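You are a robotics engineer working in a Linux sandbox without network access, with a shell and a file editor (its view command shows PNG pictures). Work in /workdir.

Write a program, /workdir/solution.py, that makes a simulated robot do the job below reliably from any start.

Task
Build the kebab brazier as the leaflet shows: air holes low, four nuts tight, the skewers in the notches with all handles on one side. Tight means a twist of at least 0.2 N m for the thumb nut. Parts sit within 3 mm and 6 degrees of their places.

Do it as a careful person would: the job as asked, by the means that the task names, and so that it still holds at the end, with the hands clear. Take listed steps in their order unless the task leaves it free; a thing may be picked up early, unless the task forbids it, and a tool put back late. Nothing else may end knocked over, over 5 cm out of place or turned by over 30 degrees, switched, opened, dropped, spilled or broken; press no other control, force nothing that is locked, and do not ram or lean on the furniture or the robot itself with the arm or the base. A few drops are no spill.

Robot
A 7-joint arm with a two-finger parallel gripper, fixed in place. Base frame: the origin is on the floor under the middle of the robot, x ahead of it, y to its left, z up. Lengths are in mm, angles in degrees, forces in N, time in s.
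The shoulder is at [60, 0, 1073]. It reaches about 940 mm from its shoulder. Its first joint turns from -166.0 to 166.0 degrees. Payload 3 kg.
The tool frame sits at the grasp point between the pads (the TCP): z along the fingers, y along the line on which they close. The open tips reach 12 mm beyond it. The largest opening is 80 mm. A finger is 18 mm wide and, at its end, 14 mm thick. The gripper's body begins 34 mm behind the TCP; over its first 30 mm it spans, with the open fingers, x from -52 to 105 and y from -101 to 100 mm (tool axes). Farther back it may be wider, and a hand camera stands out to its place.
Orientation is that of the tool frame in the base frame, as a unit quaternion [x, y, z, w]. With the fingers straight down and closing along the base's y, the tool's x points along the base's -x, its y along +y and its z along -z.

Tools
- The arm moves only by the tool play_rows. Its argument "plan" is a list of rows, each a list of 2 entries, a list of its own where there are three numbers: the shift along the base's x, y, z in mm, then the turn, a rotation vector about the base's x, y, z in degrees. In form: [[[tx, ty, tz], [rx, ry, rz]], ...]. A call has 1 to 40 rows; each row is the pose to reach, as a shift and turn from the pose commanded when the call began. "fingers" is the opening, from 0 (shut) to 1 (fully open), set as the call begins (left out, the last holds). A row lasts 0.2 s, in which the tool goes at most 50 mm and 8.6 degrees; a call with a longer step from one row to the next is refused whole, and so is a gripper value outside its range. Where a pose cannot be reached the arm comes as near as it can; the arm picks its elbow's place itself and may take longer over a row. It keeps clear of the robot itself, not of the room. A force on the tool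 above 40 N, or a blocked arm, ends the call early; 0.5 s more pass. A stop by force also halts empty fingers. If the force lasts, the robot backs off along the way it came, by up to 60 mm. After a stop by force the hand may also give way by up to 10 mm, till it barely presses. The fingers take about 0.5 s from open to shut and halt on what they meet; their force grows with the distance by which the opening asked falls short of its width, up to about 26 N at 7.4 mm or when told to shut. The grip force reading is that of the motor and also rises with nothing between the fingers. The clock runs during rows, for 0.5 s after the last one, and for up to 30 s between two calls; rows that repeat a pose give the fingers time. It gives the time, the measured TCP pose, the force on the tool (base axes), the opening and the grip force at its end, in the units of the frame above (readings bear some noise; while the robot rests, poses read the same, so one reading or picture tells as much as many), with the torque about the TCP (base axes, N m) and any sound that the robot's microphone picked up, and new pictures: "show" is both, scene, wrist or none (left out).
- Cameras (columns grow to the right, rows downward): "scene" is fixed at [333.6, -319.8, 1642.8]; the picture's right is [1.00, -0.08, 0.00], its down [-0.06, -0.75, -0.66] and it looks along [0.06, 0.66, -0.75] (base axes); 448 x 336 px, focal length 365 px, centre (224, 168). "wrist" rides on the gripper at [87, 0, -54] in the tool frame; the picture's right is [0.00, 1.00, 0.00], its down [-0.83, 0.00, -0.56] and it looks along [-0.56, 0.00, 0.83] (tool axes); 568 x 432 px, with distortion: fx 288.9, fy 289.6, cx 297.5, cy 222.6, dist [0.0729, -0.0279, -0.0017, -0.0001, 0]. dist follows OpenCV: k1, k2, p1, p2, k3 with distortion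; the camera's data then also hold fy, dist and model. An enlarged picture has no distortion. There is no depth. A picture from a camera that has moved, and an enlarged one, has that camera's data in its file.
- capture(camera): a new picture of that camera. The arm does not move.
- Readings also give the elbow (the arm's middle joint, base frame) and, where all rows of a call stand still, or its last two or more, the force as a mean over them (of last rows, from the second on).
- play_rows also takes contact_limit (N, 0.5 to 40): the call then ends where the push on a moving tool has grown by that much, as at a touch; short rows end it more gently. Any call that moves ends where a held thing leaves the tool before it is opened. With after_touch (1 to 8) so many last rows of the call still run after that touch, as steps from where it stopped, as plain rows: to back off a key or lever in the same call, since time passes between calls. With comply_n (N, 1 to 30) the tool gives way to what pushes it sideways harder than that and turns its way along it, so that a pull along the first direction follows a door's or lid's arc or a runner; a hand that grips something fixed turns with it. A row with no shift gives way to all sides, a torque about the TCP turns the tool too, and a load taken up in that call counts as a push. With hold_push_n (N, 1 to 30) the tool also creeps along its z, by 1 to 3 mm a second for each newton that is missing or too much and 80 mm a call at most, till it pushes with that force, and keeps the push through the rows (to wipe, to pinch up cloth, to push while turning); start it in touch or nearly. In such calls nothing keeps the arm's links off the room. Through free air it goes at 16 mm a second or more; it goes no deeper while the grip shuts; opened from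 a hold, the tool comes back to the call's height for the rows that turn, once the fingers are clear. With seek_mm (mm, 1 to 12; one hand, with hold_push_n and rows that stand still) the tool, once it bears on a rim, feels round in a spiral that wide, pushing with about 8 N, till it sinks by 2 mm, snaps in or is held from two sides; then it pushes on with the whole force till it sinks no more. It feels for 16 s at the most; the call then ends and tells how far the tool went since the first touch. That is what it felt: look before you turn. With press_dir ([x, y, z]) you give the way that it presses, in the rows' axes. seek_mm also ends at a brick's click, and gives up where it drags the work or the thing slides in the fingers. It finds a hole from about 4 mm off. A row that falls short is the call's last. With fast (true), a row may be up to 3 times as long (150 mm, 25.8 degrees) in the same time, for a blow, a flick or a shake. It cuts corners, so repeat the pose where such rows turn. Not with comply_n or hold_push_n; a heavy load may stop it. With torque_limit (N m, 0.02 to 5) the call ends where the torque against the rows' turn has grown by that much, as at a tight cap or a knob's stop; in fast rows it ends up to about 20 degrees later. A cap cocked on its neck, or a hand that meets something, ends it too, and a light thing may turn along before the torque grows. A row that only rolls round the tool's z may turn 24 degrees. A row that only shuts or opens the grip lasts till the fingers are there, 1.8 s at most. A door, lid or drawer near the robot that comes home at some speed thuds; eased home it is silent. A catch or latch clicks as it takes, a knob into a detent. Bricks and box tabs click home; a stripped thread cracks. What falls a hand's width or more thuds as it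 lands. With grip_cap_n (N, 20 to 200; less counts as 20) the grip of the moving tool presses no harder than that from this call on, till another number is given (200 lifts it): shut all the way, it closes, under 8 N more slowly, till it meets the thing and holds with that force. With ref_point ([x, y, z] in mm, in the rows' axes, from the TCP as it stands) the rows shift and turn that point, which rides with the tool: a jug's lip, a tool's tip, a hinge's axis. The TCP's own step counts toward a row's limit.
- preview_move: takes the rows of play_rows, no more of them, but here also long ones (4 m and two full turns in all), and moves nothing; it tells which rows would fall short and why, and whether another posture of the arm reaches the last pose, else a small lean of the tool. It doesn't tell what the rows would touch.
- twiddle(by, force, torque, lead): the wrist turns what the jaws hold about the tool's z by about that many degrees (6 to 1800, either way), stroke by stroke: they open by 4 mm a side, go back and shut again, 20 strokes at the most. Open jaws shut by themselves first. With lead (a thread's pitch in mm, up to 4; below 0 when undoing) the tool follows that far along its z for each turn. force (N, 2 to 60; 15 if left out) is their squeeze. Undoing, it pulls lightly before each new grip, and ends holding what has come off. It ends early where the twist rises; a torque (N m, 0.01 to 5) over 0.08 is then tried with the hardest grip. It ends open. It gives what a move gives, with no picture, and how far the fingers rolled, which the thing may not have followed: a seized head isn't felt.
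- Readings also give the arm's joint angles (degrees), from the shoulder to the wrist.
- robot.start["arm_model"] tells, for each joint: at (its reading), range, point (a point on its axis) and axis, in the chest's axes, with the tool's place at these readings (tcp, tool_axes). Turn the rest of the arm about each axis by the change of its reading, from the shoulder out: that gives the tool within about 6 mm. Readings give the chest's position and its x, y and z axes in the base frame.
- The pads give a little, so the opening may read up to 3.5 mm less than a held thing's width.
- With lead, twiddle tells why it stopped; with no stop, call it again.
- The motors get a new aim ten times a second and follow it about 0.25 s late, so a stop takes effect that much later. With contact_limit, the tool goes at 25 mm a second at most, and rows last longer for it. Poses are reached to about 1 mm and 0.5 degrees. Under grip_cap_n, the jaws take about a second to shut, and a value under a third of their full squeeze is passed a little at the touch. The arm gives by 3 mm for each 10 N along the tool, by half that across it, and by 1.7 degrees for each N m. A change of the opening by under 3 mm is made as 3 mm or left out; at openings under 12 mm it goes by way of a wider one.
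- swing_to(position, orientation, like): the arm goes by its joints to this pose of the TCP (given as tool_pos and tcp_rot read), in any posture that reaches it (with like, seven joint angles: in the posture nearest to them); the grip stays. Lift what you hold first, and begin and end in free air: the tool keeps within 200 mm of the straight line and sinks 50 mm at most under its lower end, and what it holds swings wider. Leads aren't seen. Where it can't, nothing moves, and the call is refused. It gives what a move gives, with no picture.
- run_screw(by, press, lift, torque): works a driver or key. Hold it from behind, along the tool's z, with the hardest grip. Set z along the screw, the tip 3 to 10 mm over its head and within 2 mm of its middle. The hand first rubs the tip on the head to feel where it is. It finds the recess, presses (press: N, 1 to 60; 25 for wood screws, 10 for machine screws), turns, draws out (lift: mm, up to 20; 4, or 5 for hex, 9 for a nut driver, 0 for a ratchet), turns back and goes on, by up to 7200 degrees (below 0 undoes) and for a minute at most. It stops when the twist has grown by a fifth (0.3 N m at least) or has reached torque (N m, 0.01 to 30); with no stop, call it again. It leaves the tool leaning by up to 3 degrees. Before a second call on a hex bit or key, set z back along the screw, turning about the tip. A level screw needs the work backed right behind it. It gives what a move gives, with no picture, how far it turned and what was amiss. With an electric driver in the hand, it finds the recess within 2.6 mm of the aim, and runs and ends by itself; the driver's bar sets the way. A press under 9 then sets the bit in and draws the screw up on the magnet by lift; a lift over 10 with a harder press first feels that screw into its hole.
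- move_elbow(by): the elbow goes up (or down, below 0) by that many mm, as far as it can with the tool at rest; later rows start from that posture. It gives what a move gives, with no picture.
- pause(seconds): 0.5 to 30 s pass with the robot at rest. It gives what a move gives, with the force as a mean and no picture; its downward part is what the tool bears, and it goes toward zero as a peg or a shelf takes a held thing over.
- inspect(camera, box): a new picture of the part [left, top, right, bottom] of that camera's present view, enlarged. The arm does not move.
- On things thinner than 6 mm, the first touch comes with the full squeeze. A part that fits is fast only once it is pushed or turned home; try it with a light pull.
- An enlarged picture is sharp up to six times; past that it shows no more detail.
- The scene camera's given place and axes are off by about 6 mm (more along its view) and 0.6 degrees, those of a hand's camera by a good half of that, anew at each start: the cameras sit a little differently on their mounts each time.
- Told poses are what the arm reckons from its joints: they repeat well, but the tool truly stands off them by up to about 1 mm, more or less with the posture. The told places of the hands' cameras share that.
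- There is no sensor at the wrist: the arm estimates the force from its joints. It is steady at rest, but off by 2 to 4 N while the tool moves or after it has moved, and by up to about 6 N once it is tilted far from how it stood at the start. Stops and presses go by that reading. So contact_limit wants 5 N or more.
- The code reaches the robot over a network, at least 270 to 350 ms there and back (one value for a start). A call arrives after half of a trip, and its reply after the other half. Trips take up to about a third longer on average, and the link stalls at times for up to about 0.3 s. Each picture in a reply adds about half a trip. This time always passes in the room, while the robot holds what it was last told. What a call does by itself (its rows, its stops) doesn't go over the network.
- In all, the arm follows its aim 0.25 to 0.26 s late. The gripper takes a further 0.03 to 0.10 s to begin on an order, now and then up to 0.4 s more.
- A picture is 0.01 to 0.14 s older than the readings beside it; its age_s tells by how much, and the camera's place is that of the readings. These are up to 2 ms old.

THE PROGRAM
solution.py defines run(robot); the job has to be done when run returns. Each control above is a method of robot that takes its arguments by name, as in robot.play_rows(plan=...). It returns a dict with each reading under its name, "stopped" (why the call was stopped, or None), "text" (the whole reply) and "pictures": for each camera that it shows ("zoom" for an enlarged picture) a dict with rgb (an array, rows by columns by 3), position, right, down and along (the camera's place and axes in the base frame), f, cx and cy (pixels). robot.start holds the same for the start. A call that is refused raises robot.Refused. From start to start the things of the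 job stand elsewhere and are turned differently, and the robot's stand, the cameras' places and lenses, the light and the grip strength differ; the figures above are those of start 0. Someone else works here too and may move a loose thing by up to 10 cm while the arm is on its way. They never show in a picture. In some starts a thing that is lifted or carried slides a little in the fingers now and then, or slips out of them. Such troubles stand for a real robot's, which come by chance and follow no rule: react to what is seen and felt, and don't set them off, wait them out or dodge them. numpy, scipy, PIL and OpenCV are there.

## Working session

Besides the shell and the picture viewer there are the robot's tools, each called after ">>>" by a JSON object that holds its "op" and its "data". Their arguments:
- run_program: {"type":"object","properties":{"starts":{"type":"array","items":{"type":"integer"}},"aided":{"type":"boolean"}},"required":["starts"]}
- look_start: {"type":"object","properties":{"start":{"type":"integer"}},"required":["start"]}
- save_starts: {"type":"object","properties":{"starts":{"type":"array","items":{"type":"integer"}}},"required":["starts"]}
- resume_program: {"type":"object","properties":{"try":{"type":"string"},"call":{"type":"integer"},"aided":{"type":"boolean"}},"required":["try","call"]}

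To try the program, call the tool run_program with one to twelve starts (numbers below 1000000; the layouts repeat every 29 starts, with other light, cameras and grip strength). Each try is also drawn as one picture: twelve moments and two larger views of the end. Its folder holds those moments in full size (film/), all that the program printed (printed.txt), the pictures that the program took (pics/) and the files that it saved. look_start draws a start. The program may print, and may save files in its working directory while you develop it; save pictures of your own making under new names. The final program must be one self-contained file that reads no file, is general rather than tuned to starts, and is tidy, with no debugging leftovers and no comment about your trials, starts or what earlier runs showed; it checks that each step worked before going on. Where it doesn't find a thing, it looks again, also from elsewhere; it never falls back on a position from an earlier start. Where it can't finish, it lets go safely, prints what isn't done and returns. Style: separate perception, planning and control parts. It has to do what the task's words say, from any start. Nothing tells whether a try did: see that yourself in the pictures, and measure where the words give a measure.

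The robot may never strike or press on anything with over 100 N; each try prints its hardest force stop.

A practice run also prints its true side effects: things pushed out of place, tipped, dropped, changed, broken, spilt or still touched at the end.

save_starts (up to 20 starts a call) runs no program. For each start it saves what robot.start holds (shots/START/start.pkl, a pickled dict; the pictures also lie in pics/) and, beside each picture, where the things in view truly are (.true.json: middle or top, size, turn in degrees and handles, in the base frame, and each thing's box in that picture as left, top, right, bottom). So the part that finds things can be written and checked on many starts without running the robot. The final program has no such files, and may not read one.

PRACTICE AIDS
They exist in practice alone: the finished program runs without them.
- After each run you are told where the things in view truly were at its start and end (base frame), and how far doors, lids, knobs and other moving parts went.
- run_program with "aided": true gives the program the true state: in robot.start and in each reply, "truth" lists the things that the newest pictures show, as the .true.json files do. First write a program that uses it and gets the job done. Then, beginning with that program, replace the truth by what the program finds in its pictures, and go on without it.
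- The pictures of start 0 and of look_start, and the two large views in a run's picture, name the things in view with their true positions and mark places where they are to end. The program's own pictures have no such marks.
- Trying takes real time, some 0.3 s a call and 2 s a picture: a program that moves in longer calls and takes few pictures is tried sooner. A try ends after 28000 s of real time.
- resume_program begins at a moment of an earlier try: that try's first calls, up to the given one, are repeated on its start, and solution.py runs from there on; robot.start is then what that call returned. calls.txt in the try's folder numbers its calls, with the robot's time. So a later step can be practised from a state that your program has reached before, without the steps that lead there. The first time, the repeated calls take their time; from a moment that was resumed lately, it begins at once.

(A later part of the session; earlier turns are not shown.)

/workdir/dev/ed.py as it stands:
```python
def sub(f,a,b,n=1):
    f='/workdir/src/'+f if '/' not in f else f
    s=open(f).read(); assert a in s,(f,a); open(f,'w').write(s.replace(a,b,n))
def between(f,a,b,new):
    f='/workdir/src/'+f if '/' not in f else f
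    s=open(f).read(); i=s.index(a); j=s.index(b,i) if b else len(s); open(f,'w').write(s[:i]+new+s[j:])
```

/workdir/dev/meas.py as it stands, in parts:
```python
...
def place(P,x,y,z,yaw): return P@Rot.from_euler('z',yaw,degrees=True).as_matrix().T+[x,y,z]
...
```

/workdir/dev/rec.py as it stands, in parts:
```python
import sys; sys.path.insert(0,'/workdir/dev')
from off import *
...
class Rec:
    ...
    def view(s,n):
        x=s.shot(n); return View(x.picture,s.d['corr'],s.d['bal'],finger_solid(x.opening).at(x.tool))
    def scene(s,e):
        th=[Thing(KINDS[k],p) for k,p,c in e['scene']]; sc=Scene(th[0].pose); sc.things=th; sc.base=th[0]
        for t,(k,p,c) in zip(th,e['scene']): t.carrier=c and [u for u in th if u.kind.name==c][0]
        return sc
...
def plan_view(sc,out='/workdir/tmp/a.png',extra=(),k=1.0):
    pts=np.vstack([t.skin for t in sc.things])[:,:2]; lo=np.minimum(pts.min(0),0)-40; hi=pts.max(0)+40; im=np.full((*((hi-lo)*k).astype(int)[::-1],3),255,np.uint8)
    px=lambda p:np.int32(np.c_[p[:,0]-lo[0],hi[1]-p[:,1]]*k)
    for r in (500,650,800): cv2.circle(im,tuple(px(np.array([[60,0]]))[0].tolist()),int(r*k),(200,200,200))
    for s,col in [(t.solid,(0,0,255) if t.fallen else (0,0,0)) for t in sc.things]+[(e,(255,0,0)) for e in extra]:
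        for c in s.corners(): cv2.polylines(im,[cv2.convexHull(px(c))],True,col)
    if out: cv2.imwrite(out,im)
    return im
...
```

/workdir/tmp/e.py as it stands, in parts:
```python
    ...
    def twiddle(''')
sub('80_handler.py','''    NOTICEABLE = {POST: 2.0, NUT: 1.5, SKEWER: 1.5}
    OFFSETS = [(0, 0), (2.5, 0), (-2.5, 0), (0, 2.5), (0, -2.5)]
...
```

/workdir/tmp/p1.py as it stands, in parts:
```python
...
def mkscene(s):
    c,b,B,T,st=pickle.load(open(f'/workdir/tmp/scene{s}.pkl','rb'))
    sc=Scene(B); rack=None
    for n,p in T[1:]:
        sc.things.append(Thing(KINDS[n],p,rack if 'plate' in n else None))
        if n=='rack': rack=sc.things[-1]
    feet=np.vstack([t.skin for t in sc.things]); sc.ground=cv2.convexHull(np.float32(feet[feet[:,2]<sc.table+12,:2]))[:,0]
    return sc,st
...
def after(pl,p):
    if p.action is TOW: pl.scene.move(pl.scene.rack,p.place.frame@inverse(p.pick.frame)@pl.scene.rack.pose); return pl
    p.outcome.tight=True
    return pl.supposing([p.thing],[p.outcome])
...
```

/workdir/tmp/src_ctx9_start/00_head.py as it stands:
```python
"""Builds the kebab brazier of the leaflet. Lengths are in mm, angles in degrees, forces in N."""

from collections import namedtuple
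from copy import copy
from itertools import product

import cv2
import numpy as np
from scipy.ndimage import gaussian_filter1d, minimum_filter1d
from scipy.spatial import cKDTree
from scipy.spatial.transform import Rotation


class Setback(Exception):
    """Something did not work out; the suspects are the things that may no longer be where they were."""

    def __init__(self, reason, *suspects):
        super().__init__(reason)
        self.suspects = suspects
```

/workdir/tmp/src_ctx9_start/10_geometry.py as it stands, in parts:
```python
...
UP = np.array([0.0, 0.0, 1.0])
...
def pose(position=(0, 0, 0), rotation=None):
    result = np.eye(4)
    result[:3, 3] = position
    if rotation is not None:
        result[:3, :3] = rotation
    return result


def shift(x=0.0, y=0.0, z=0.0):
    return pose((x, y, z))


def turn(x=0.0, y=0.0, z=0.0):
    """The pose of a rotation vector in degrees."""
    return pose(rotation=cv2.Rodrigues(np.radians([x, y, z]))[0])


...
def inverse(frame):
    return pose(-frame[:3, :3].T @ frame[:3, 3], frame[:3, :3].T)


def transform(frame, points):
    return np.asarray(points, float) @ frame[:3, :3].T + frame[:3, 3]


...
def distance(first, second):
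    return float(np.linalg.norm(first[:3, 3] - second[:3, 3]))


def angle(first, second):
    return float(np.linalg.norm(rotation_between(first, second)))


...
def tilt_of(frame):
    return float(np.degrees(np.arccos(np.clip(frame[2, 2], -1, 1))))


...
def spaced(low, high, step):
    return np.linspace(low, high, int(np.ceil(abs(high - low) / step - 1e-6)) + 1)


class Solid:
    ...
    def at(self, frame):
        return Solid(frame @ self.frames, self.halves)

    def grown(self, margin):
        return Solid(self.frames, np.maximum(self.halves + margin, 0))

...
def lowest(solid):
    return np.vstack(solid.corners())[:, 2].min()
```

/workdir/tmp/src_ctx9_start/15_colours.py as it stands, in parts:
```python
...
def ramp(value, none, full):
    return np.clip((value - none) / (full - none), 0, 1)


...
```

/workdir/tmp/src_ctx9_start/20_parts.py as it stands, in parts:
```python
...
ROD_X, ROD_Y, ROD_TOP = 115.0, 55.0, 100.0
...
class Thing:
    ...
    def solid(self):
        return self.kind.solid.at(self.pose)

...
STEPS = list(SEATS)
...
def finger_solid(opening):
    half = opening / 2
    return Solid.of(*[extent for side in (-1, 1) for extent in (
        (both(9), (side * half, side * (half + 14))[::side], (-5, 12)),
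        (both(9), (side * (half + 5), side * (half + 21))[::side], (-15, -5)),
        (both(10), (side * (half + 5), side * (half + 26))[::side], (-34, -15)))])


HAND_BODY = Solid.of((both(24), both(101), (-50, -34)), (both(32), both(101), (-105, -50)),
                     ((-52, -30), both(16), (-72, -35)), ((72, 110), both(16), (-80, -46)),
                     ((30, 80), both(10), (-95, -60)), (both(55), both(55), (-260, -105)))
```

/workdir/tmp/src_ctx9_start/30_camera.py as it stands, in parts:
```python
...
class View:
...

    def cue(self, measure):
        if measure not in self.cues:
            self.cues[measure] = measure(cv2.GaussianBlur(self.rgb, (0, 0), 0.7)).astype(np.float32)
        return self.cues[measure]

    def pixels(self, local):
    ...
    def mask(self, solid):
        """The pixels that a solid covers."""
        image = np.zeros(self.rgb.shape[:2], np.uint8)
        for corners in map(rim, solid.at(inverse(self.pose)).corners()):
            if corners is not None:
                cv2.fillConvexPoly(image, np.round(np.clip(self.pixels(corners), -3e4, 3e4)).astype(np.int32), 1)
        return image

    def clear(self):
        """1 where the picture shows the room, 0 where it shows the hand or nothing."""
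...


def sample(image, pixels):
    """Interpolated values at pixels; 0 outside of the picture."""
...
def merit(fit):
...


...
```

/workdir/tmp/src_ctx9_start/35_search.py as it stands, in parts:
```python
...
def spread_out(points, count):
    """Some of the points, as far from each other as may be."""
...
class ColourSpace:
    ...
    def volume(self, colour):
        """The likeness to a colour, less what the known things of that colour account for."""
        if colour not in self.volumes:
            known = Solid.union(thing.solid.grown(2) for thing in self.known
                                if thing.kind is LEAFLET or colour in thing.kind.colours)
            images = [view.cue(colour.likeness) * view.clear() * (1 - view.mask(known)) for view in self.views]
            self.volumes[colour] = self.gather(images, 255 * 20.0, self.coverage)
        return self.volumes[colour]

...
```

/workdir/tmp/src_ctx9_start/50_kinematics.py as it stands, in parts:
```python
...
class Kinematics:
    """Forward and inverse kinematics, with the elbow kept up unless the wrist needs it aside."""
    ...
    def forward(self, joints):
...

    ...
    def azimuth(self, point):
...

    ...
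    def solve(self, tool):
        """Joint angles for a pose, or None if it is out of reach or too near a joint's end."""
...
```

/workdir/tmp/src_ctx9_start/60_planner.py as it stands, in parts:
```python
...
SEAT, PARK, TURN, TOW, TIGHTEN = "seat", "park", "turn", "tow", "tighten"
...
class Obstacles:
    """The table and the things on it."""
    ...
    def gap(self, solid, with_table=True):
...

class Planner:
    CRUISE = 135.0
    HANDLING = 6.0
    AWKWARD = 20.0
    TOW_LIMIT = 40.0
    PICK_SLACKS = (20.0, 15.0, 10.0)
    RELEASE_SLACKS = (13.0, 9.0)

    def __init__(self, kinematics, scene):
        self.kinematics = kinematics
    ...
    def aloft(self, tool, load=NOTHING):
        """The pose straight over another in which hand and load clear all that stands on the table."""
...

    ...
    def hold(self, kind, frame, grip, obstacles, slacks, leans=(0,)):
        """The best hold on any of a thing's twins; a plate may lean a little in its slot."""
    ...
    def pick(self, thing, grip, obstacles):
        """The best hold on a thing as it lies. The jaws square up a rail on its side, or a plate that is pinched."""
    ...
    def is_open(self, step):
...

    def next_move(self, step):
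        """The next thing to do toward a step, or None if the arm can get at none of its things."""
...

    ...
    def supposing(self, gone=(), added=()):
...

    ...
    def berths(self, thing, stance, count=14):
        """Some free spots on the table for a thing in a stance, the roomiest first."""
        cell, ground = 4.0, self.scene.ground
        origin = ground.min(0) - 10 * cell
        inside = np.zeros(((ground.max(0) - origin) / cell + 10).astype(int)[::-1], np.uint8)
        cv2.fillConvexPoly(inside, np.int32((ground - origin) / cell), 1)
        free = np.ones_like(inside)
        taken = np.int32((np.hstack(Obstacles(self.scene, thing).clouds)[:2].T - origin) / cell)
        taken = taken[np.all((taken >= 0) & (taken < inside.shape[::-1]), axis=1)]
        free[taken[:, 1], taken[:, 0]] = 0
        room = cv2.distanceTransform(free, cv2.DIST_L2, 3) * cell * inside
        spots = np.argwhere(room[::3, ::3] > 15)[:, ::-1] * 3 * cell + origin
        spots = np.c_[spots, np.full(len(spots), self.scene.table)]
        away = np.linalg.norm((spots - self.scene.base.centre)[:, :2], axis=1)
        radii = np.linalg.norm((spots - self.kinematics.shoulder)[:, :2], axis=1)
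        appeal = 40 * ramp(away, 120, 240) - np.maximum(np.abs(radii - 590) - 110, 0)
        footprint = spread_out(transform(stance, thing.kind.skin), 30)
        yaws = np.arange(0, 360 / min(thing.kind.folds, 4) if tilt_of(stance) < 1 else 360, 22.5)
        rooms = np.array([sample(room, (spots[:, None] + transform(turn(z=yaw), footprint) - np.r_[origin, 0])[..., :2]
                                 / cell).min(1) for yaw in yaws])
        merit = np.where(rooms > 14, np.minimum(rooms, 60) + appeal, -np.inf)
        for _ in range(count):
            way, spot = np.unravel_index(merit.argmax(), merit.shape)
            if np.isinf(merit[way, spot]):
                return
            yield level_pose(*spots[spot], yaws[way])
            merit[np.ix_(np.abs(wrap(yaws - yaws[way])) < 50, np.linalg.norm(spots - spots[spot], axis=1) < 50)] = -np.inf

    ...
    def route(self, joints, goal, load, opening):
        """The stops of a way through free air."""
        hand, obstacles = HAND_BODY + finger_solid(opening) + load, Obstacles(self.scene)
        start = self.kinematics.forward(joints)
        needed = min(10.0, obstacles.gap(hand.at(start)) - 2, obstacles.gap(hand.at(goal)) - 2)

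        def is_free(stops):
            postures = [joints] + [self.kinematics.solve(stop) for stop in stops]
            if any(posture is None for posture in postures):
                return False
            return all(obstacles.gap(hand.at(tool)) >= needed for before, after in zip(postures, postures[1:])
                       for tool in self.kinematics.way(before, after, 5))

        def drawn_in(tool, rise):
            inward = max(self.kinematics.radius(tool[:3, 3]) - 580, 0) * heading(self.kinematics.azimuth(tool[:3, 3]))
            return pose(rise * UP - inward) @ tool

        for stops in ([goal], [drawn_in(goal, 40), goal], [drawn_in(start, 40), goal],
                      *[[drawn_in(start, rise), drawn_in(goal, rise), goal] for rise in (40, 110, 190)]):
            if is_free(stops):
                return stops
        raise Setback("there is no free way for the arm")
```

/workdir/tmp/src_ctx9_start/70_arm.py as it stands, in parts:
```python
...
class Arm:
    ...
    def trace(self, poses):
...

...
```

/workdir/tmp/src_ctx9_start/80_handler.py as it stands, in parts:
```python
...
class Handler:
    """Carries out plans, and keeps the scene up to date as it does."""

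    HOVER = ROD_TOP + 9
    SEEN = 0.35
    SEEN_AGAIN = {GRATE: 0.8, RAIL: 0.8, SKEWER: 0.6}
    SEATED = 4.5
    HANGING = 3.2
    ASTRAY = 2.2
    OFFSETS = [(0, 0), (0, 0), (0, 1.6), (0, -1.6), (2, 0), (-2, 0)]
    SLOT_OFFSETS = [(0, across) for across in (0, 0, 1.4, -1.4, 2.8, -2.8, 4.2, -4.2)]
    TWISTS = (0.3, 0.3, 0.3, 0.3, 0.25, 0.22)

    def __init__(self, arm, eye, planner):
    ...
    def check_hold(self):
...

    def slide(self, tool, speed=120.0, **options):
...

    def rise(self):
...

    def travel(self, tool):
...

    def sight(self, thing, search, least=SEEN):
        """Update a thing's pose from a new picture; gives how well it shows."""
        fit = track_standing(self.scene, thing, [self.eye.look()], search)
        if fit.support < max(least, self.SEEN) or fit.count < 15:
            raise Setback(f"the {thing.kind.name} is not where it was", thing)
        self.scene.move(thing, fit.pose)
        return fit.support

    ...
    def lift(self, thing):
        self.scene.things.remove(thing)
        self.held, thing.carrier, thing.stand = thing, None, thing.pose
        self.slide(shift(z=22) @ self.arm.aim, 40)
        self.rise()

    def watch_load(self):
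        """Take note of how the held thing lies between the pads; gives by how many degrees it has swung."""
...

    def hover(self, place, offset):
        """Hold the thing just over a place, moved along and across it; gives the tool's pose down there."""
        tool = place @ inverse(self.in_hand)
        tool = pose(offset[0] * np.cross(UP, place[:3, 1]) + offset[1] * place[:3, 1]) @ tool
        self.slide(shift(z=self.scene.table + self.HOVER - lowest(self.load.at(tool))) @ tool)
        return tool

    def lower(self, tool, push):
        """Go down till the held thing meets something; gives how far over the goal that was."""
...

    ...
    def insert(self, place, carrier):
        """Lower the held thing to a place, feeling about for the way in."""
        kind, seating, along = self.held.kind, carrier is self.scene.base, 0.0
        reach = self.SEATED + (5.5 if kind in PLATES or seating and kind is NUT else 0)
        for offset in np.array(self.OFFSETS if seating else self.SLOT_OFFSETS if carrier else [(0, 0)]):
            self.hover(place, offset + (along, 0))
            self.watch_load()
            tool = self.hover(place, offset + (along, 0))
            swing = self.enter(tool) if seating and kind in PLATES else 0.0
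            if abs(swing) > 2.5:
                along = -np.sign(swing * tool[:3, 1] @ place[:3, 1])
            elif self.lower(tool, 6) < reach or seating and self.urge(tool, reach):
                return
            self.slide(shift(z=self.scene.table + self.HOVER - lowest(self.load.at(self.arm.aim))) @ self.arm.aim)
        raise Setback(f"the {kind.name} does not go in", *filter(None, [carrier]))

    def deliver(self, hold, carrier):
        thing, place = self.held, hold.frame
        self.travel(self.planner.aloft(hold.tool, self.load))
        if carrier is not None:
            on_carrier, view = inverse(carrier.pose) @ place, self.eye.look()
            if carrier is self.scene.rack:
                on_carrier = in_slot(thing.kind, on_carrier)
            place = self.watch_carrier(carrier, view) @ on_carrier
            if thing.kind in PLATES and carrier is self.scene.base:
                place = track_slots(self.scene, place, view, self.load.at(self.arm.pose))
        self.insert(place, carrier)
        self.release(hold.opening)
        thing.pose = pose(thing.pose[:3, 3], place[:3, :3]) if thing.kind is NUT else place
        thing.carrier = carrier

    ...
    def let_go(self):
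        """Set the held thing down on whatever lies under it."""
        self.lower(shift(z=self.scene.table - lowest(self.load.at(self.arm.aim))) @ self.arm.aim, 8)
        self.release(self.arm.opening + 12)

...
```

```bash
cd /workdir; cat > tmp/e1.py <<'EOF'
import sys; sys.path.insert(0,'/workdir/dev')
from ed import *
sub('00_head.py','from scipy.spatial import cKDTree','from scipy.sparse.csgraph import dijkstra\nfrom scipy.spatial import cKDTree')
sub('60_planner.py','''class Planner:
''','''class TableMap:
    """How far each spot lies from the nearest thing, and how far within the ground that is known to be table."""

    CELL = 4.0

    def __init__(self, scene, *without):
        self.table = scene.table
        self.origin = scene.ground.min(0) - 10 * self.CELL
        inside = np.zeros(((scene.ground.max(0) - self.origin) / self.CELL + 10).astype(int)[::-1], np.uint8)
        cv2.fillConvexPoly(inside, np.int32(self.cells(scene.ground)), 1)
        free = np.ones_like(inside)
        taken = np.int32(self.cells(np.hstack(Obstacles(scene, *without).clouds).T))
        taken = taken[np.all((taken >= 0) & (taken < inside.shape[::-1]), axis=1)]
        free[taken[:, 1], taken[:, 0]] = 0
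        self.rooms = cv2.distanceTransform(free, cv2.DIST_L2, 3) * self.CELL * inside
        self.depths = cv2.distanceTransform(inside, cv2.DIST_L2, 3) * self.CELL

    def cells(self, points):
        return (points[..., :2] - self.origin) / self.CELL

    def room(self, points):
        return sample(self.rooms, self.cells(points))

    def depth(self, points):
        return sample(self.depths, self.cells(points))

    def free_spots(self, stride):
        spots = np.argwhere(self.rooms[::stride, ::stride] > 15)[:, ::-1] * stride * self.CELL + self.origin
        return np.c_[spots, np.full(len(spots), self.table)]


class Planner:
''')
between('60_planner.py','        cell, ground = 4.0, self.scene.ground','        for _ in range(count):','''        chart = TableMap(self.scene, thing)
        spots = chart.free_spots(3)
        away = np.linalg.norm((spots - self.scene.base.centre)[:, :2], axis=1)
        radii = np.linalg.norm((spots - self.kinematics.shoulder)[:, :2], axis=1)
        appeal = (40 * ramp(away, 120, 240) - np.maximum(np.abs(radii - 590) - 110, 0)
                  - 50 * ramp(chart.depth(spots), 70, 0))
        footprint = spread_out(transform(stance, thing.kind.skin), 30)
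        yaws = np.arange(0, 360 / min(thing.kind.folds, 4) if tilt_of(stance) < 1 else 360, 22.5)
        rooms = np.array([chart.room(spots[:, None] + transform(turn(z=yaw), footprint)).min(1) for yaw in yaws])
        worth = np.where(rooms > 14, np.minimum(rooms, 60) + appeal, -np.inf)
''')
sub('60_planner.py','np.unravel_index(merit.argmax(), merit.shape)','np.unravel_index(worth.argmax(), worth.shape)')
sub('60_planner.py','np.isinf(merit[way, spot])','np.isinf(worth[way, spot])')
sub('60_planner.py','            merit[np.ix_(','            worth[np.ix_(')
sub('60_planner.py','''        raise Setback("there is no free way for the arm")
''','''        raise Setback("there is no free way for the arm")

    def safe_line(self, start, end, width):
        """The corners of a line over bare table, well within its edges, along which a thing does no harm if it falls."""
        chart = TableMap(self.scene)
        spots = np.vstack([end, start, chart.free_spots(12)])[:, :2]
        steps = spots[None] - spots[:, None]
        points = spots[:, None, None] + steps[:, :, None] * spaced(0.02, 0.98, 0.04)[:, None]
        radii = np.linalg.norm(points - self.kinematics.shoulder[:2], axis=-1)
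        risks = (1 + 6 * ramp(chart.depth(points), 80, 0) + 5 * ramp(chart.room(points) - width / 2, 35, 0)
                 + 8 * ramp(np.abs(radii - 560), 170, 230))
        onward = dijkstra(risks.mean(2) * np.linalg.norm(steps, axis=2) + 30, indices=0, return_predecessors=True)[1]
        line = [1]
        while line[-1]:
            line.append(onward[line[-1]])
        return spots[line]

    def low_way(self, joints, goal, load, opening):
        """Close-set poses that carry a load to a goal no higher than need be; None if there is no such way."""
        corners, last = np.vstack(load.corners()), self.kinematics.solve(goal)
        if last is None:
            return None
        middle, reach = corners.mean(0), np.linalg.norm(corners, axis=1).max()
        hand, obstacles = HAND_BODY + finger_solid(opening) + load.grown(5 + reach / 16), Obstacles(self.scene)
        line = self.safe_line(transform(self.kinematics.forward(joints), middle), transform(goal, middle), min(reach, 100))
        run = np.r_[0, np.cumsum(np.linalg.norm(np.diff(line, axis=0), axis=1))]
        way = []
        for share in spaced(0, 1, 1 / max(run[-1] / 20, np.abs(last - joints).max() / 4, 1)):
            spot = np.array([*(np.interp(share * run[-1], run, column) for column in line.T), self.scene.table])
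            tool = self.kinematics.forward(joints + share * (last - joints))
            tool = turn(z=self.kinematics.azimuth(spot) - self.kinematics.azimuth(transform(tool, middle))) @ tool
            tool = self.aloft(pose(spot - transform(tool, middle)) @ tool, load)
            if obstacles.gap(hand.at(tool)) < 8:
                return None
            while obstacles.gap(hand.at(shift(z=-8) @ tool)) >= 12:
                tool = shift(z=-8) @ tool
            way.append(tool)
        heights = np.array([tool[2, 3] for tool in way])
        heights[[0, -1]] = np.maximum(heights[[0, -1]], (self.kinematics.forward(joints)[2, 3], goal[2, 3]))
        apart = np.abs(np.subtract.outer(*2 * [np.arange(len(way))]))
        eased = np.max(heights - 24 * np.maximum(apart - 1, 0), axis=1)
        way = [shift(z=height - tool[2, 3]) @ tool for tool, height in zip(way, eased)]
        return way if all(self.kinematics.solve(tool) is not None for tool in way[::3]) else None
''')
sub('80_handler.py','''    def sight(self, thing, search, least=SEEN):''','''    def carry(self, tool):
        """Take the held thing to a pose: low over the table, or else by the arm's joints."""
        way = self.planner.low_way(self.arm.joints, tool, self.load, self.arm.opening)
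        if way is not None:
            self.slide(shift(z=way[0][2, 3] - self.arm.aim[2, 3]) @ self.arm.aim)
            self.arm.trace(way[1:] + way[-1:])
            self.check_hold()
        if way is None or self.arm.stopped or np.abs(self.arm.joints - self.arm.kinematics.solve(tool)).max() > 35:
            self.rise()
            self.travel(self.planner.aloft(tool, self.load))
        self.slide(tool)

    def sight(self, thing, search, least=SEEN):''')
sub('80_handler.py','''        self.slide(shift(z=22) @ self.arm.aim, 40)
        self.rise()
''','''        self.slide(shift(z=22) @ self.arm.aim, 40)
''')
sub('80_handler.py','''    def hover(self, place, offset):
        """Hold the thing just over a place, moved along and across it; gives the tool's pose down there."""
        tool = place @ inverse(self.in_hand)
        tool = pose(offset[0] * np.cross(UP, place[:3, 1]) + offset[1] * place[:3, 1]) @ tool
        self.slide(shift(z=self.scene.table + self.HOVER - lowest(self.load.at(tool))) @ tool)
        return tool
''','''    def hoisted(self, tool, level):
        """The pose straight over or under another in which the load's lowest point is at a level."""
        return shift(z=level - lowest(self.load.at(tool))) @ tool

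    def hover(self, place, offset, level):
        """Hold the thing over a place, moved along and across it; gives the tool's pose down there."""
        tool = place @ inverse(self.in_hand)
        tool = pose(offset[0] * np.cross(UP, place[:3, 1]) + offset[1] * place[:3, 1]) @ tool
        self.slide(self.hoisted(tool, level))
        return tool
''')
sub('80_handler.py','''        for offset in np.array(self.OFFSETS if seating else self.SLOT_OFFSETS if carrier else [(0, 0)]):
            self.hover(place, offset + (along, 0))
            self.watch_load()
            tool = self.hover(place, offset + (along, 0))''','''        level = self.scene.table + self.HOVER if carrier else lowest(kind.solid.at(place)) + self.LOW_HOVER
        for offset in np.array(self.OFFSETS if seating else self.SLOT_OFFSETS if carrier else [(0, 0)]):
            self.hover(place, offset + (along, 0), level)
            self.watch_load()
            tool = self.hover(place, offset + (along, 0), level)''')
sub('80_handler.py','''            self.slide(shift(z=self.scene.table + self.HOVER - lowest(self.load.at(self.arm.aim))) @ self.arm.aim)
''','''            self.slide(self.hoisted(self.arm.aim, level))
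''')
sub('80_handler.py','''        self.travel(self.planner.aloft(hold.tool, self.load))
''','''        self.carry(self.planner.aloft(hold.tool, self.load) if carrier else shift(z=self.LOW_HOVER) @ hold.tool)
''')
sub('80_handler.py','''        self.lower(shift(z=self.scene.table - lowest(self.load.at(self.arm.aim))) @ self.arm.aim, 8)''','''        self.lower(self.hoisted(self.arm.aim, self.scene.table), 8)''')
sub('80_handler.py','''    HOVER = ROD_TOP + 9
''','''    HOVER = ROD_TOP + 9
    LOW_HOVER = 25.0
''')
sub('35_search.py','''view.cue(colour.likeness) * view.clear() * (1 - view.mask(known))''','''view.measured(colour.likeness) * view.clear() * (1 - view.mask(known))''')
sub('30_camera.py','''    def cue(self, measure):
        if measure not in self.cues:
            self.cues[measure] = measure(cv2.GaussianBlur(self.rgb, (0, 0), 0.7)).astype(np.float32)
        return self.cues[measure]
''','''    def measured(self, measure):
        return measure(cv2.GaussianBlur(self.rgb, (0, 0), 0.7)).astype(np.float32)

    def cue(self, measure):
        if measure not in self.cues:
            self.cues[measure] = self.measured(measure)
        return self.cues[measure]
''')
EOF
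python3 tmp/e1.py; python3 dev/build.py dev/tail_log.py dev/tail_notight.py
cat > tmp/w1.py <<'EOF'
import sys; sys.path.insert(0,'/workdir/tmp')
from p1 import *
from rec import plan_view
def ways(s):
    sc,st=mkscene(s); k=Kinematics(st); pl=Planner(k,sc); im=None; lines=[]; out=[]
    for kind in STEPS:
        for it in range(30):
            if not pl.is_open(kind): break
            p=pl.next_move(kind)
            if p is None: break
            if p.action in (SEAT,PARK,TURN):
                load=kind.solid.at(inverse(p.grip.tool)) if p.thing.kind is kind else p.thing.kind.solid.at(inverse(p.grip.tool)); q=pl.supposing([p.thing]); j=k.solve(shift(z=22)@p.pick.tool)
                goal=q.aloft(p.place.tool,load) if p.outcome.carrier else shift(z=25)@p.place.tool
                t0=time.time(); w=q.low_way(j,goal,load,p.grip.width); dt=time.time()-t0
                if w is None: out.append('%s NONE'%p.thing.kind.name)
                else:
                    h=[lowest(load.at(t))-sc.table for t in w]; step=max(distance(a,b) for a,b in zip(w,w[1:])); rot=max(angle(a,b) for a,b in zip(w,w[1:]))
                    out.append('%s n%d low%d%% %.1fs'%(p.thing.kind.name[:2],len(w),100*np.mean(np.array(h)<50),dt)+(' STEP %.0f %.1f'%(step,rot) if step>45 or rot>8 else ''))
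                    lines.append((np.array([np.vstack(load.at(t).corners()).mean(0) for t in w]),h))
            pl=after(pl,p)
    print(s,' | '.join(out),flush=True)
    sc,st=mkscene(s); im=plan_view(sc,None,k=0.8); pts=np.vstack([t.skin for t in sc.things])[:,:2]; lo=np.minimum(pts.min(0),0)-40; hi=pts.max(0)+40
    px=lambda p:np.int32(np.c_[p[:,0]-lo[0],hi[1]-p[:,1]]*0.8)
    cv2.polylines(im,[px(sc.ground)],True,(0,160,160))
    for l,h in lines:
        for a,b,z in zip(px(l),px(l)[1:],h): cv2.line(im,tuple(a.tolist()),tuple(b.tolist()),(0,170,0) if z<50 else (0,0,255))
    cv2.imwrite('/workdir/tmp/w%s.png'%s,im)
for s in sys.argv[1:]: ways(s)
EOF
dev/par2.sh tmp/w1.py 0 4 12 18; python3 -c "
import cv2,numpy as np
I=[cv2.imread('/workdir/tmp/w%d.png'%s) for s in (0,4,12,18)]
I=[i[:560] for i in I]
h=max(i.shape[0] for i in I);w=max(i.shape[1] for i in I)
I=[cv2.copyMakeBorder(i,0,h-i.shape[0],0,w-i.shape[1],0,value=(255,255,255)) for i in I]
cv2.imwrite('/workdir/tmp/b.png',np.vstack([np.hstack(I[:2]),np.hstack(I[2:])]))"
```

```text
built 2606 lines
0 po n11 low45% 0.0s | po n8 low25% 0.0s | po n29 low51% 0.1s | po n10 low40% 0.0s | lo n21 low0% 0.0s | lo n20 low0% 0.0s | sh n34 low67% 0.1s | sh n30 low73% 0.1s | gr n18 low5% 0.0s | ra n21 low4% 0.0s | ra n24 low25% 0.1s | nu n27 low40% 0.1s | nu n46 low6% 0.1s | nu n10 low40% 0.0s | nu n18 low55% 0.1s | skewer NONE | skewer NONE | skewer NONE | sk n22 low36% 0.1s | skewer NONE
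12 sk n55 low12% 0.1s | po n16 low56% 0.0s | po n17 low52% 0.1s | po n31 low41% 0.1s | po n16 low43% 0.1s | lo n17 low0% 0.0s | lo n19 low0% 0.0s | sh n19 low5% 0.0s | sh n30 low70% 0.1s | gr n18 low5% 0.0s | ra n21 low14% 0.0s | ra n20 low25% 0.0s | nu n28 low28% 0.1s | nu n13 low0% 0.1s | nu n16 low31% 0.1s | nu n14 low28% 0.1s | skewer NONE | sk n34 low14% 0.1s | sk n39 low30% 0.1s | sk n10 low0% 0.0s | sk n35 low45% 0.1s
4 sk n13 low0% 0.0s | po n17 low64% 0.1s | po n9 low11% 0.0s | po n7 low0% 0.0s | po n24 low62% 0.1s | lo n19 low0% 0.0s | lo n18 low0% 0.0s | sh n21 low23% 0.0s | sh n33 low72% 0.1s | gr n20 low10% 0.0s | ra n28 low35% 0.1s | ra n28 low57% 0.1s | nu n18 low44% 0.1s | nu n22 low27% 0.1s | nu n24 low41% 0.1s | nu n15 low60% 0.1s | nu n7 low100% 0.0s | nu n13 low38% 0.1s | skewer NONE | sk n20 low5% 0.1s | skewer NONE | sk n27 low40% 0.1s | skewer NONE
18 sk n27 low0% 0.1s | sk n17 low0% 0.0s | po n8 low0% 0.0s | po n24 low66% 0.1s | po n9 low33% 0.0s | po n56 low42% 0.1s | po n29 low75% 0.1s | lo n18 low0% 0.0s | lo n19 low0% 0.0s | sh n20 low5% 0.0s | sh n29 low72% 0.1s | gr n18 low0% 0.0s | ra n22 low27% 0.1s | ra n22 low45% 0.1s | nu n18 low61% 0.1s | nu n24 low41% 0.1s | nu n19 low31% 0.1s | nu n41 low68% 0.2s | nu n19 low15% 0.1s | skewer NONE | skewer NONE | skewer NONE | skewer NONE | sk n22 low9% 0.1s
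```

View /workdir/tmp/b.png

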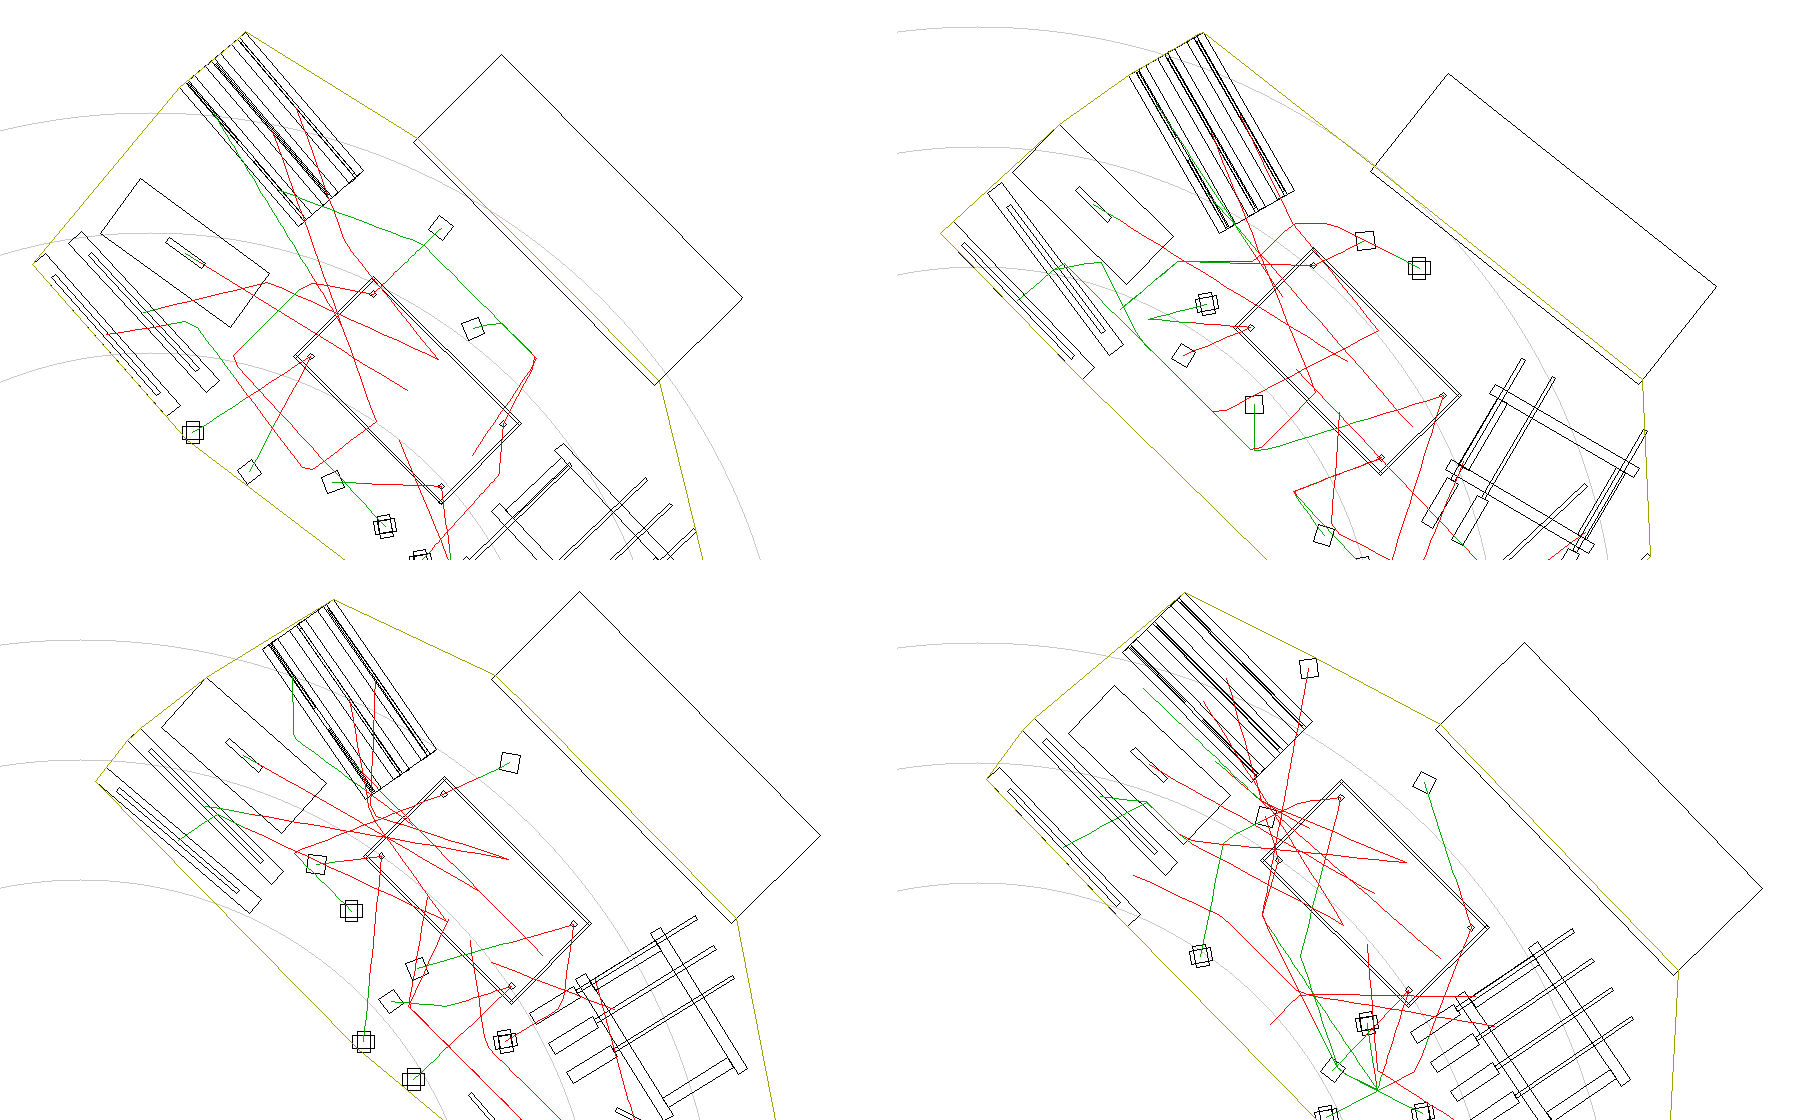

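```bash
cd /workdir; python3 - <<'EOF'
import sys; sys.path.insert(0,'/workdir/dev')
from ed import *
sub('60_planner.py','''        hand, obstacles = HAND_BODY + finger_solid(opening) + load.grown(5 + reach / 16), Obstacles(self.scene)
''','''        hand, obstacles = HAND_BODY + finger_solid(opening), Obstacles(self.scene)
        swaying = hand + load.grown(5 + reach / 16)
''')
sub('60_planner.py','''            if obstacles.gap(hand.at(tool)) < 8:
                return None
            while obstacles.gap(hand.at(shift(z=-8) @ tool)) >= 12:''','''            if obstacles.gap((hand + load).at(tool)) < 8:
                return None
            while obstacles.gap(swaying.at(shift(z=-8) @ tool)) >= 12:''')
EOF
grep -n "PLAN\|SETBACK\|FOUND\|LOST\|rack" runs/039_start73/out.txt | cut -c1-190 | sed -n 4,50p
```

```text
30: 212 PLAN #104 seat post [ 102. -191.    0.] -> [115. -55.  18.] w22 x0 p13 r0>p13 r0 t0 cost 5 open 42.0 35.0
40: 258 PLAN #125 tow long plate [-279.   67.    5.] -> [-264.   31.    5.] w3 x0 p0 r5>p0 r5 t4 cost 34 open 23.0 16.0
44: 282 PLAN #137 seat long plate [-266.   30.    5.] -> [  0. -55.  18.] w3 x27 p0 r0>p0 r0 t0 cost 0 open 23.0 16.0
57: 328 PLAN #159 seat long plate [-280.   70.    5.] -> [-0. 55. 18.] w3 x27 p0 r5>p0 r0 t0 cost 8 open 23.0 16.0
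70: 378 PLAN #181 seat short plate [-188.   21.    5.] -> [115.  -0.  18.] w3 x0 p0 r0>p0 r0 t0 cost 1 open 23.0 16.0
73: 393 SETBACK #188 the hand did not get round the short plate [array([-189.,   22.,   35.])]
76: 422   chk rack 1521/3034 [ 0.2  1.3  0.  -0.8] 
85: 422   FOUND short plate [-213.   14.   35.] tilt 3 rack ERR [-16.6  23.    0.1] yaw -0.2 tilt 3/7
89: 422   FOUND grate [-337. -110.   26.] tilt 0 None ERR [-1.1  1.2 -0.4] yaw 0.4 tilt 0/0
96: 422   FOUND short plate [-306.  -29.   33.] tilt 171 rack ERR [ 3.6  6.4 -2.1] yaw -0.4 tilt 171/0
97: 422 PLAN #202 seat short plate [-214.   15.    5.] -> [115.   0.  18.] w3 x0 p-5 r2>p-6 r0 t0 cost 1 open 23.0 16.0
100: 463 SETBACK #209 the hand did not get round the short plate [array([-221.,    9.,   35.])]
103: 492   chk rack 1517/3131 [ 0.3  0.2  0.  -0.1] 
112: 492   FOUND short plate [-214.   12.   35.] tilt 7 rack ERR [-19.1  22.5  -0.1] yaw 0.5 tilt 7/7
113: 492 PLAN #223 seat short plate [-217.   15.    5.] -> [115.   0.  18.] w3 x0 p-11 r6>p-13 r0 t0 cost 4 open 23.0 16.0
116: 516 SETBACK #230 the hand did not get round the short plate [array([-223.,    7.,   35.])]
119: 546   chk rack 1566/3132 [-0.2 -0.2  0.  -0. ] 
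128: 546   FOUND short plate [-232. -160.   33.] tilt 30 None ERR [ -36.4 -138.9   -1.6] yaw -21.3 tilt 30/0
129: 546 PLAN #245 turn short plate [-302.  -32.   62.] -> [-313.  -29.   53.] w3 x0 p-42 r8>p45 r0 t90 cost 51 open 23.0 16.0
133: 586   rack #258 568/674 [-1.4 -1.1 -1.4]
139: 637   chk rack 2368/3360 [-0.1  0.2  0.  -0.1] 
148: 637   FOUND short plate [-290.  -18.   53.] tilt 90 rack ERR [-0.7  1.1  0.1] yaw 69.4 tilt 90/90
155: 637   FOUND short plate [-362. -162.   19.] tilt 30 None ERR [-152.7  -50.6  -33.8] yaw 46.5 tilt 30/90
156: 637 PLAN #282 turn short plate [-319.  -28.   53.] -> [-270.  -12.    5.] w3 x24 p58 r0>p-32 r0 t0 cost 16 open 23.0 16.0
159: 661 SETBACK #289 the hand did not get round the short plate [array([-290.,  -19.,   53.])]
161: 691   chk rack 2422/3370 [-0.6  0.   0.  -0. ] 
169: 691   FOUND short plate [-290.  -18.   53.] tilt 90 rack ERR [-0.7  1.1  0.1] yaw 69.4 tilt 90/90
170: 691 PLAN #304 turn short plate [-318.  -28.   53.] -> [-270.  -12.    5.] w3 x0 p45 r0>p-45 r0 t0 cost 21 open 23.0 16.0
173: 706 SETBACK #311 the hand did not get round the short plate [array([-291.,  -19.,   53.])]
```

View /workdir/tmp/a.png

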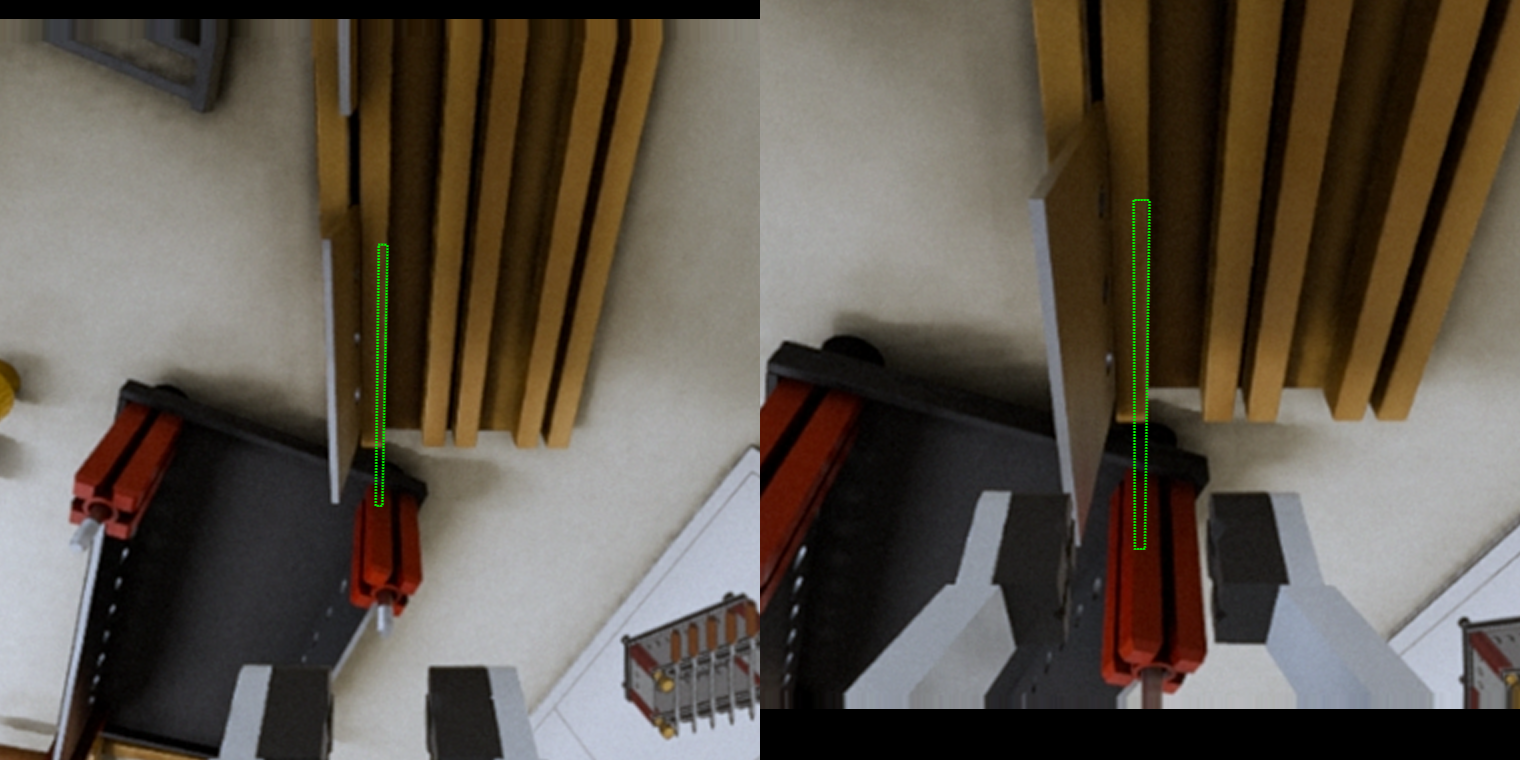

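```bash
cd /workdir; sed -n '40,75p;156,176p' runs/039_start73/out.txt | cut -c1-170; grep -h "SETBACK.*plate is not where" runs/03*/out.txt | head; python3 tmp/v1.py 039_start73 2>&1 | tail -1; cat tmp/v1.py
```

```text
 258 PLAN #125 tow long plate [-279.   67.    5.] -> [-264.   31.    5.] w3 x0 p0 r5>p0 r5 t4 cost 34 open 23.0 16.0
 264   see #128 long plate 274/294 [-1.2  0.1  0.  -0.1] ERR [-1.2  0.7  0.1] yaw -0.3 tilt 0/0
 267   see #130 long plate 380/410 [-1.  -0.5  0.   0. ] ERR [-2.4  0.7  0.1] yaw -0.3 tilt 0/0
 273   grasped 2.5
 282 PLAN #137 seat long plate [-266.   30.    5.] -> [  0. -55.  18.] w3 x27 p0 r0>p0 r0 t0 cost 0 open 23.0 16.0
 290   see #140 long plate 261/280 [ 2.1 -4.6  0.  -0.3] ERR [-0.8 -1.7  0.1] yaw 0.4 tilt 0/5
 293   see #142 long plate 335/364 [ 0.1 -0.2  0.  -0.1] ERR [-0.7 -1.9  0.1] yaw 0.3 tilt 0/5
 300   grasped 2.5
 308   base #150 70/153 [ 0.1  0.6 -0. ]
 308   see #150 post 12/17 [ 0.1 -2.9  0.   1.5] ERR [-0.8  1.   0.1] yaw 1.4 tilt 0/0
 308   see #150 post 53/83 [0.4 3.8 0.  0.1] ERR [-0.5  0.5  0.1] yaw -0.1 tilt 0/0
 310   held #152 251/251 [-0.2 -0.   0.1  0.   0.1 -0. ] ERR [ 0.2  0.4 -0.3] yaw 0.1 tilt 0/0
 317   lower 6 gap -2.3 F [-0.2  0.1 -2.4] o 2.5 
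 317   held #155 243/243 [ 0.  -0.2 -0.  -0.   0.   0.1] ERR [-0.3  0.4 -0.2] yaw 0.1 tilt 0/0
 323   lower 6 gap -0.3 F [1.2 0.8 2.4] o 2.5 
 328   inspect ERR [ -0.5   0.3 -52.9] yaw -0.1 tilt 0/0
 328   see #159 long plate 308/308 [ 0.  -0.1  0.   0.3] ERR [0.4 0.3 0.1] yaw 0.2 tilt 0/0
 328 PLAN #159 seat long plate [-280.   70.    5.] -> [-0. 55. 18.] w3 x27 p0 r5>p0 r0 t0 cost 8 open 23.0 16.0
 335   see #162 long plate 112/276 [ 0.4 -6.1  0.  -1.1] ERR [0.2 0.9 0.1] yaw -0.3 tilt 0/7
 338   see #164 long plate 179/366 [-0.5 -1.9  0.   0.4] ERR [-1.  -0.6  0.1] yaw 0.1 tilt 0/7
 345   grasped 2.5
 356   base #172 50/73 [-0.5 -2.   0.5]
 356   see #172 post 16/17 [-0.4 -0.7  0.   2.8] ERR [-1.2 -0.1  0.1] yaw 3.3 tilt 0/0
 356   see #172 post 64/95 [-0.1  2.3  0.  -0.4] ERR [-0.2  0.8  0.1] yaw 0.2 tilt 0/0
 358   held #174 235/235 [-0.7 -0.2  0.3  0.   0.2  0. ] ERR [-0.1 -0.2 -0.3] yaw 0.2 tilt 0/0
 368   lower 6 gap -2.6 F [ 0.9  0.9 -2.8] o 2.5 
 368   held #177 233/233 [ 0.  -0.1 -0.1  0.1  0.   0. ] ERR [ 0.9  0.5 -0.4] yaw 0.2 tilt 0/0
 374   lower 6 gap -0.1 F [1.7 0.7 2.5] o 2.5 
 378   inspect ERR [  0.3   1.1 -52.9] yaw 0.2 tilt 0/0
 378   see #181 long plate 304/304 [ 0.  -0.6  0.   0. ] ERR [-0.1  0.6  0.1] yaw 0.2 tilt 0/0
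 378 PLAN #181 seat short plate [-188.   21.    5.] -> [115.  -0.  18.] w3 x0 p0 r0>p0 r0 t0 cost 1 open 23.0 16.0
 386   see #184 short plate 59/134 [ 0.2  1.   0.  -0.8] ERR [ 6.2 11.7  0.1] yaw 0.0 tilt 0/7
 389   see #186 short plate 89/180 [-1.2  0.   0.  -0.5] ERR [ 5.1 12.1  0.1] yaw -0.5 tilt 0/7
 393 SETBACK #188 the hand did not get round the short plate [array([-189.,   22.,   35.])]
 422 REVIEW #202 short plate
 422   chk base 150/246 [ 0.7 -1.   0.  -0.4] 
 637 PLAN #282 turn short plate [-319.  -28.   53.] -> [-270.  -12.    5.] w3 x24 p58 r0>p-32 r0 t0 cost 16 open 23.0 16.0
 654   see #285 short plate 46/57 [ 0.   1.4 -1.3 -0. ] ERR [-1.6  2.2  0.1] yaw 68.1 tilt 90/90
 657   see #287 short plate 74/107 [ 0.  -1.9  1.1  0. ] ERR [-1.1  0.6  0.1] yaw 69.3 tilt 90/90
 661 SETBACK #289 the hand did not get round the short plate [array([-290.,  -19.,   53.])]
 691 REVIEW #304 short plate
 691   chk rack 2422/3370 [-0.6  0.   0.  -0. ] 
 691   chk grate 2601/3087 [ 0. -0.  0. -0.] ERR [-0.9  1.  -0.4] yaw 0.3 tilt 0/0
 691   seek short plate 177/219
 691   chk short plate 148/196 [0.  0.5 0.2 0. ] ERR [-0.7  1.1  0.1] yaw 69.4 tilt 90/90
 691   chk short plate 59/227 [ 0.   0.5  0.  -0.3] ERR [ 41.9 -69.5  13.1] yaw 68.8 tilt 0/7
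 691   chk short plate 0/0 [0. 0. 0. 0.] ERR [ 205.3 -232.1   13.1] yaw 69.1 tilt 0/7
 691   chk short plate 113/418 [-3.  -0.2  0.  -0.5] ERR [-24.7  10.5 -17.9] yaw 69.0 tilt 0/90
 691   chk short plate 133/444 [-2.3  4.8  0.   0.3] ERR [0.4 1.6 0.1] yaw -0.3 tilt 0/7
 691   FOUND short plate [-290.  -18.   53.] tilt 90 rack ERR [-0.7  1.1  0.1] yaw 69.4 tilt 90/90
 691 PLAN #304 turn short plate [-318.  -28.   53.] -> [-270.  -12.    5.] w3 x0 p45 r0>p-45 r0 t0 cost 21 open 23.0 16.0
 699   see #307 short plate 52/66 [ 0.   0.2 -0.7 -0. ] ERR [-1.2  1.4  0.1] yaw 69.3 tilt 90/90
 702   see #309 short plate 104/128 [ 0.  -0.8 -0.6  0. ] ERR [-2.1  1.   0.1] yaw 69.4 tilt 90/90
 706 SETBACK #311 the hand did not get round the short plate [array([-291.,  -19.,   53.])]
 708 END cpu 113
 261 SETBACK #134 the long plate is not where it was [array([-307., -142.,   23.])]
ValueError: invalid literal for int() with base 10: '039_start73'
import sys; sys.path.insert(0,'/workdir/dev')
from rec import *
ims=[]
args=sys.argv[1:]; r=int(args[0]); sc=float(args[1]); cols=int(args[2]); pt=eval(args[3])
for a in args[4:]:
    run,ns=a.split(':'); R=Rec(run)
    for n in map(int,ns.split(',')):
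        v=R.view(n); sc=float(args[1]) if abs(v.focal[0]-289)<5 else 1; im=show(v,sc)
        for e in R.events:
            if e['n']==n and r>=0:
                for f in KINDS[e['kind']].features: draw(im,v,[f],e['fit'][0],sc)
        if pt and abs(v.focal[0]-289)<5: im=crop(im,v,transform(R.shots[n]['tool'],pt),abs(r),sc)
        cv2.putText(im,run[-2:]+' %d'%n,(5,20),0,.7,(0,255,255),2); ims.append(im)
grid(ims,cols)
```

```bash
cd /workdir; sed -n '286,290p;308,312p' runs/039_start73/calls.txt | cut -c1-300; ls runs/039_start73 | head -30; python3 tmp/v1.py 0 1.4 2 None 039_start73:287,309,290,312 2>&1 | tail -1;  python3 tmp/v1.py 0 1.4 2 None 039_start73:287,309 2>&1 | tail -1
```

```text
286 657.4 s capture
287 659.0 s play_rows
288 661.4 s play_rows
289 663.3 s play_rows
290 665.1 s play_rows
308 702.3 s capture
309 704.1 s play_rows
310 706.3 s play_rows
311 708.4 s play_rows
calls.txt
film
film.png
out.txt
pics
printed.txt
rec.pkl
solution.py
state104.pkl
state125.pkl
state137.pkl
state159.pkl
state181.pkl
state189.pkl
state202.pkl
state210.pkl
state223.pkl
state232.pkl
state245.pkl
state269.pkl
state282.pkl
state291.pkl
state304.pkl
state39.pkl
state59.pkl
state80.pkl
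KeyError: 290
```

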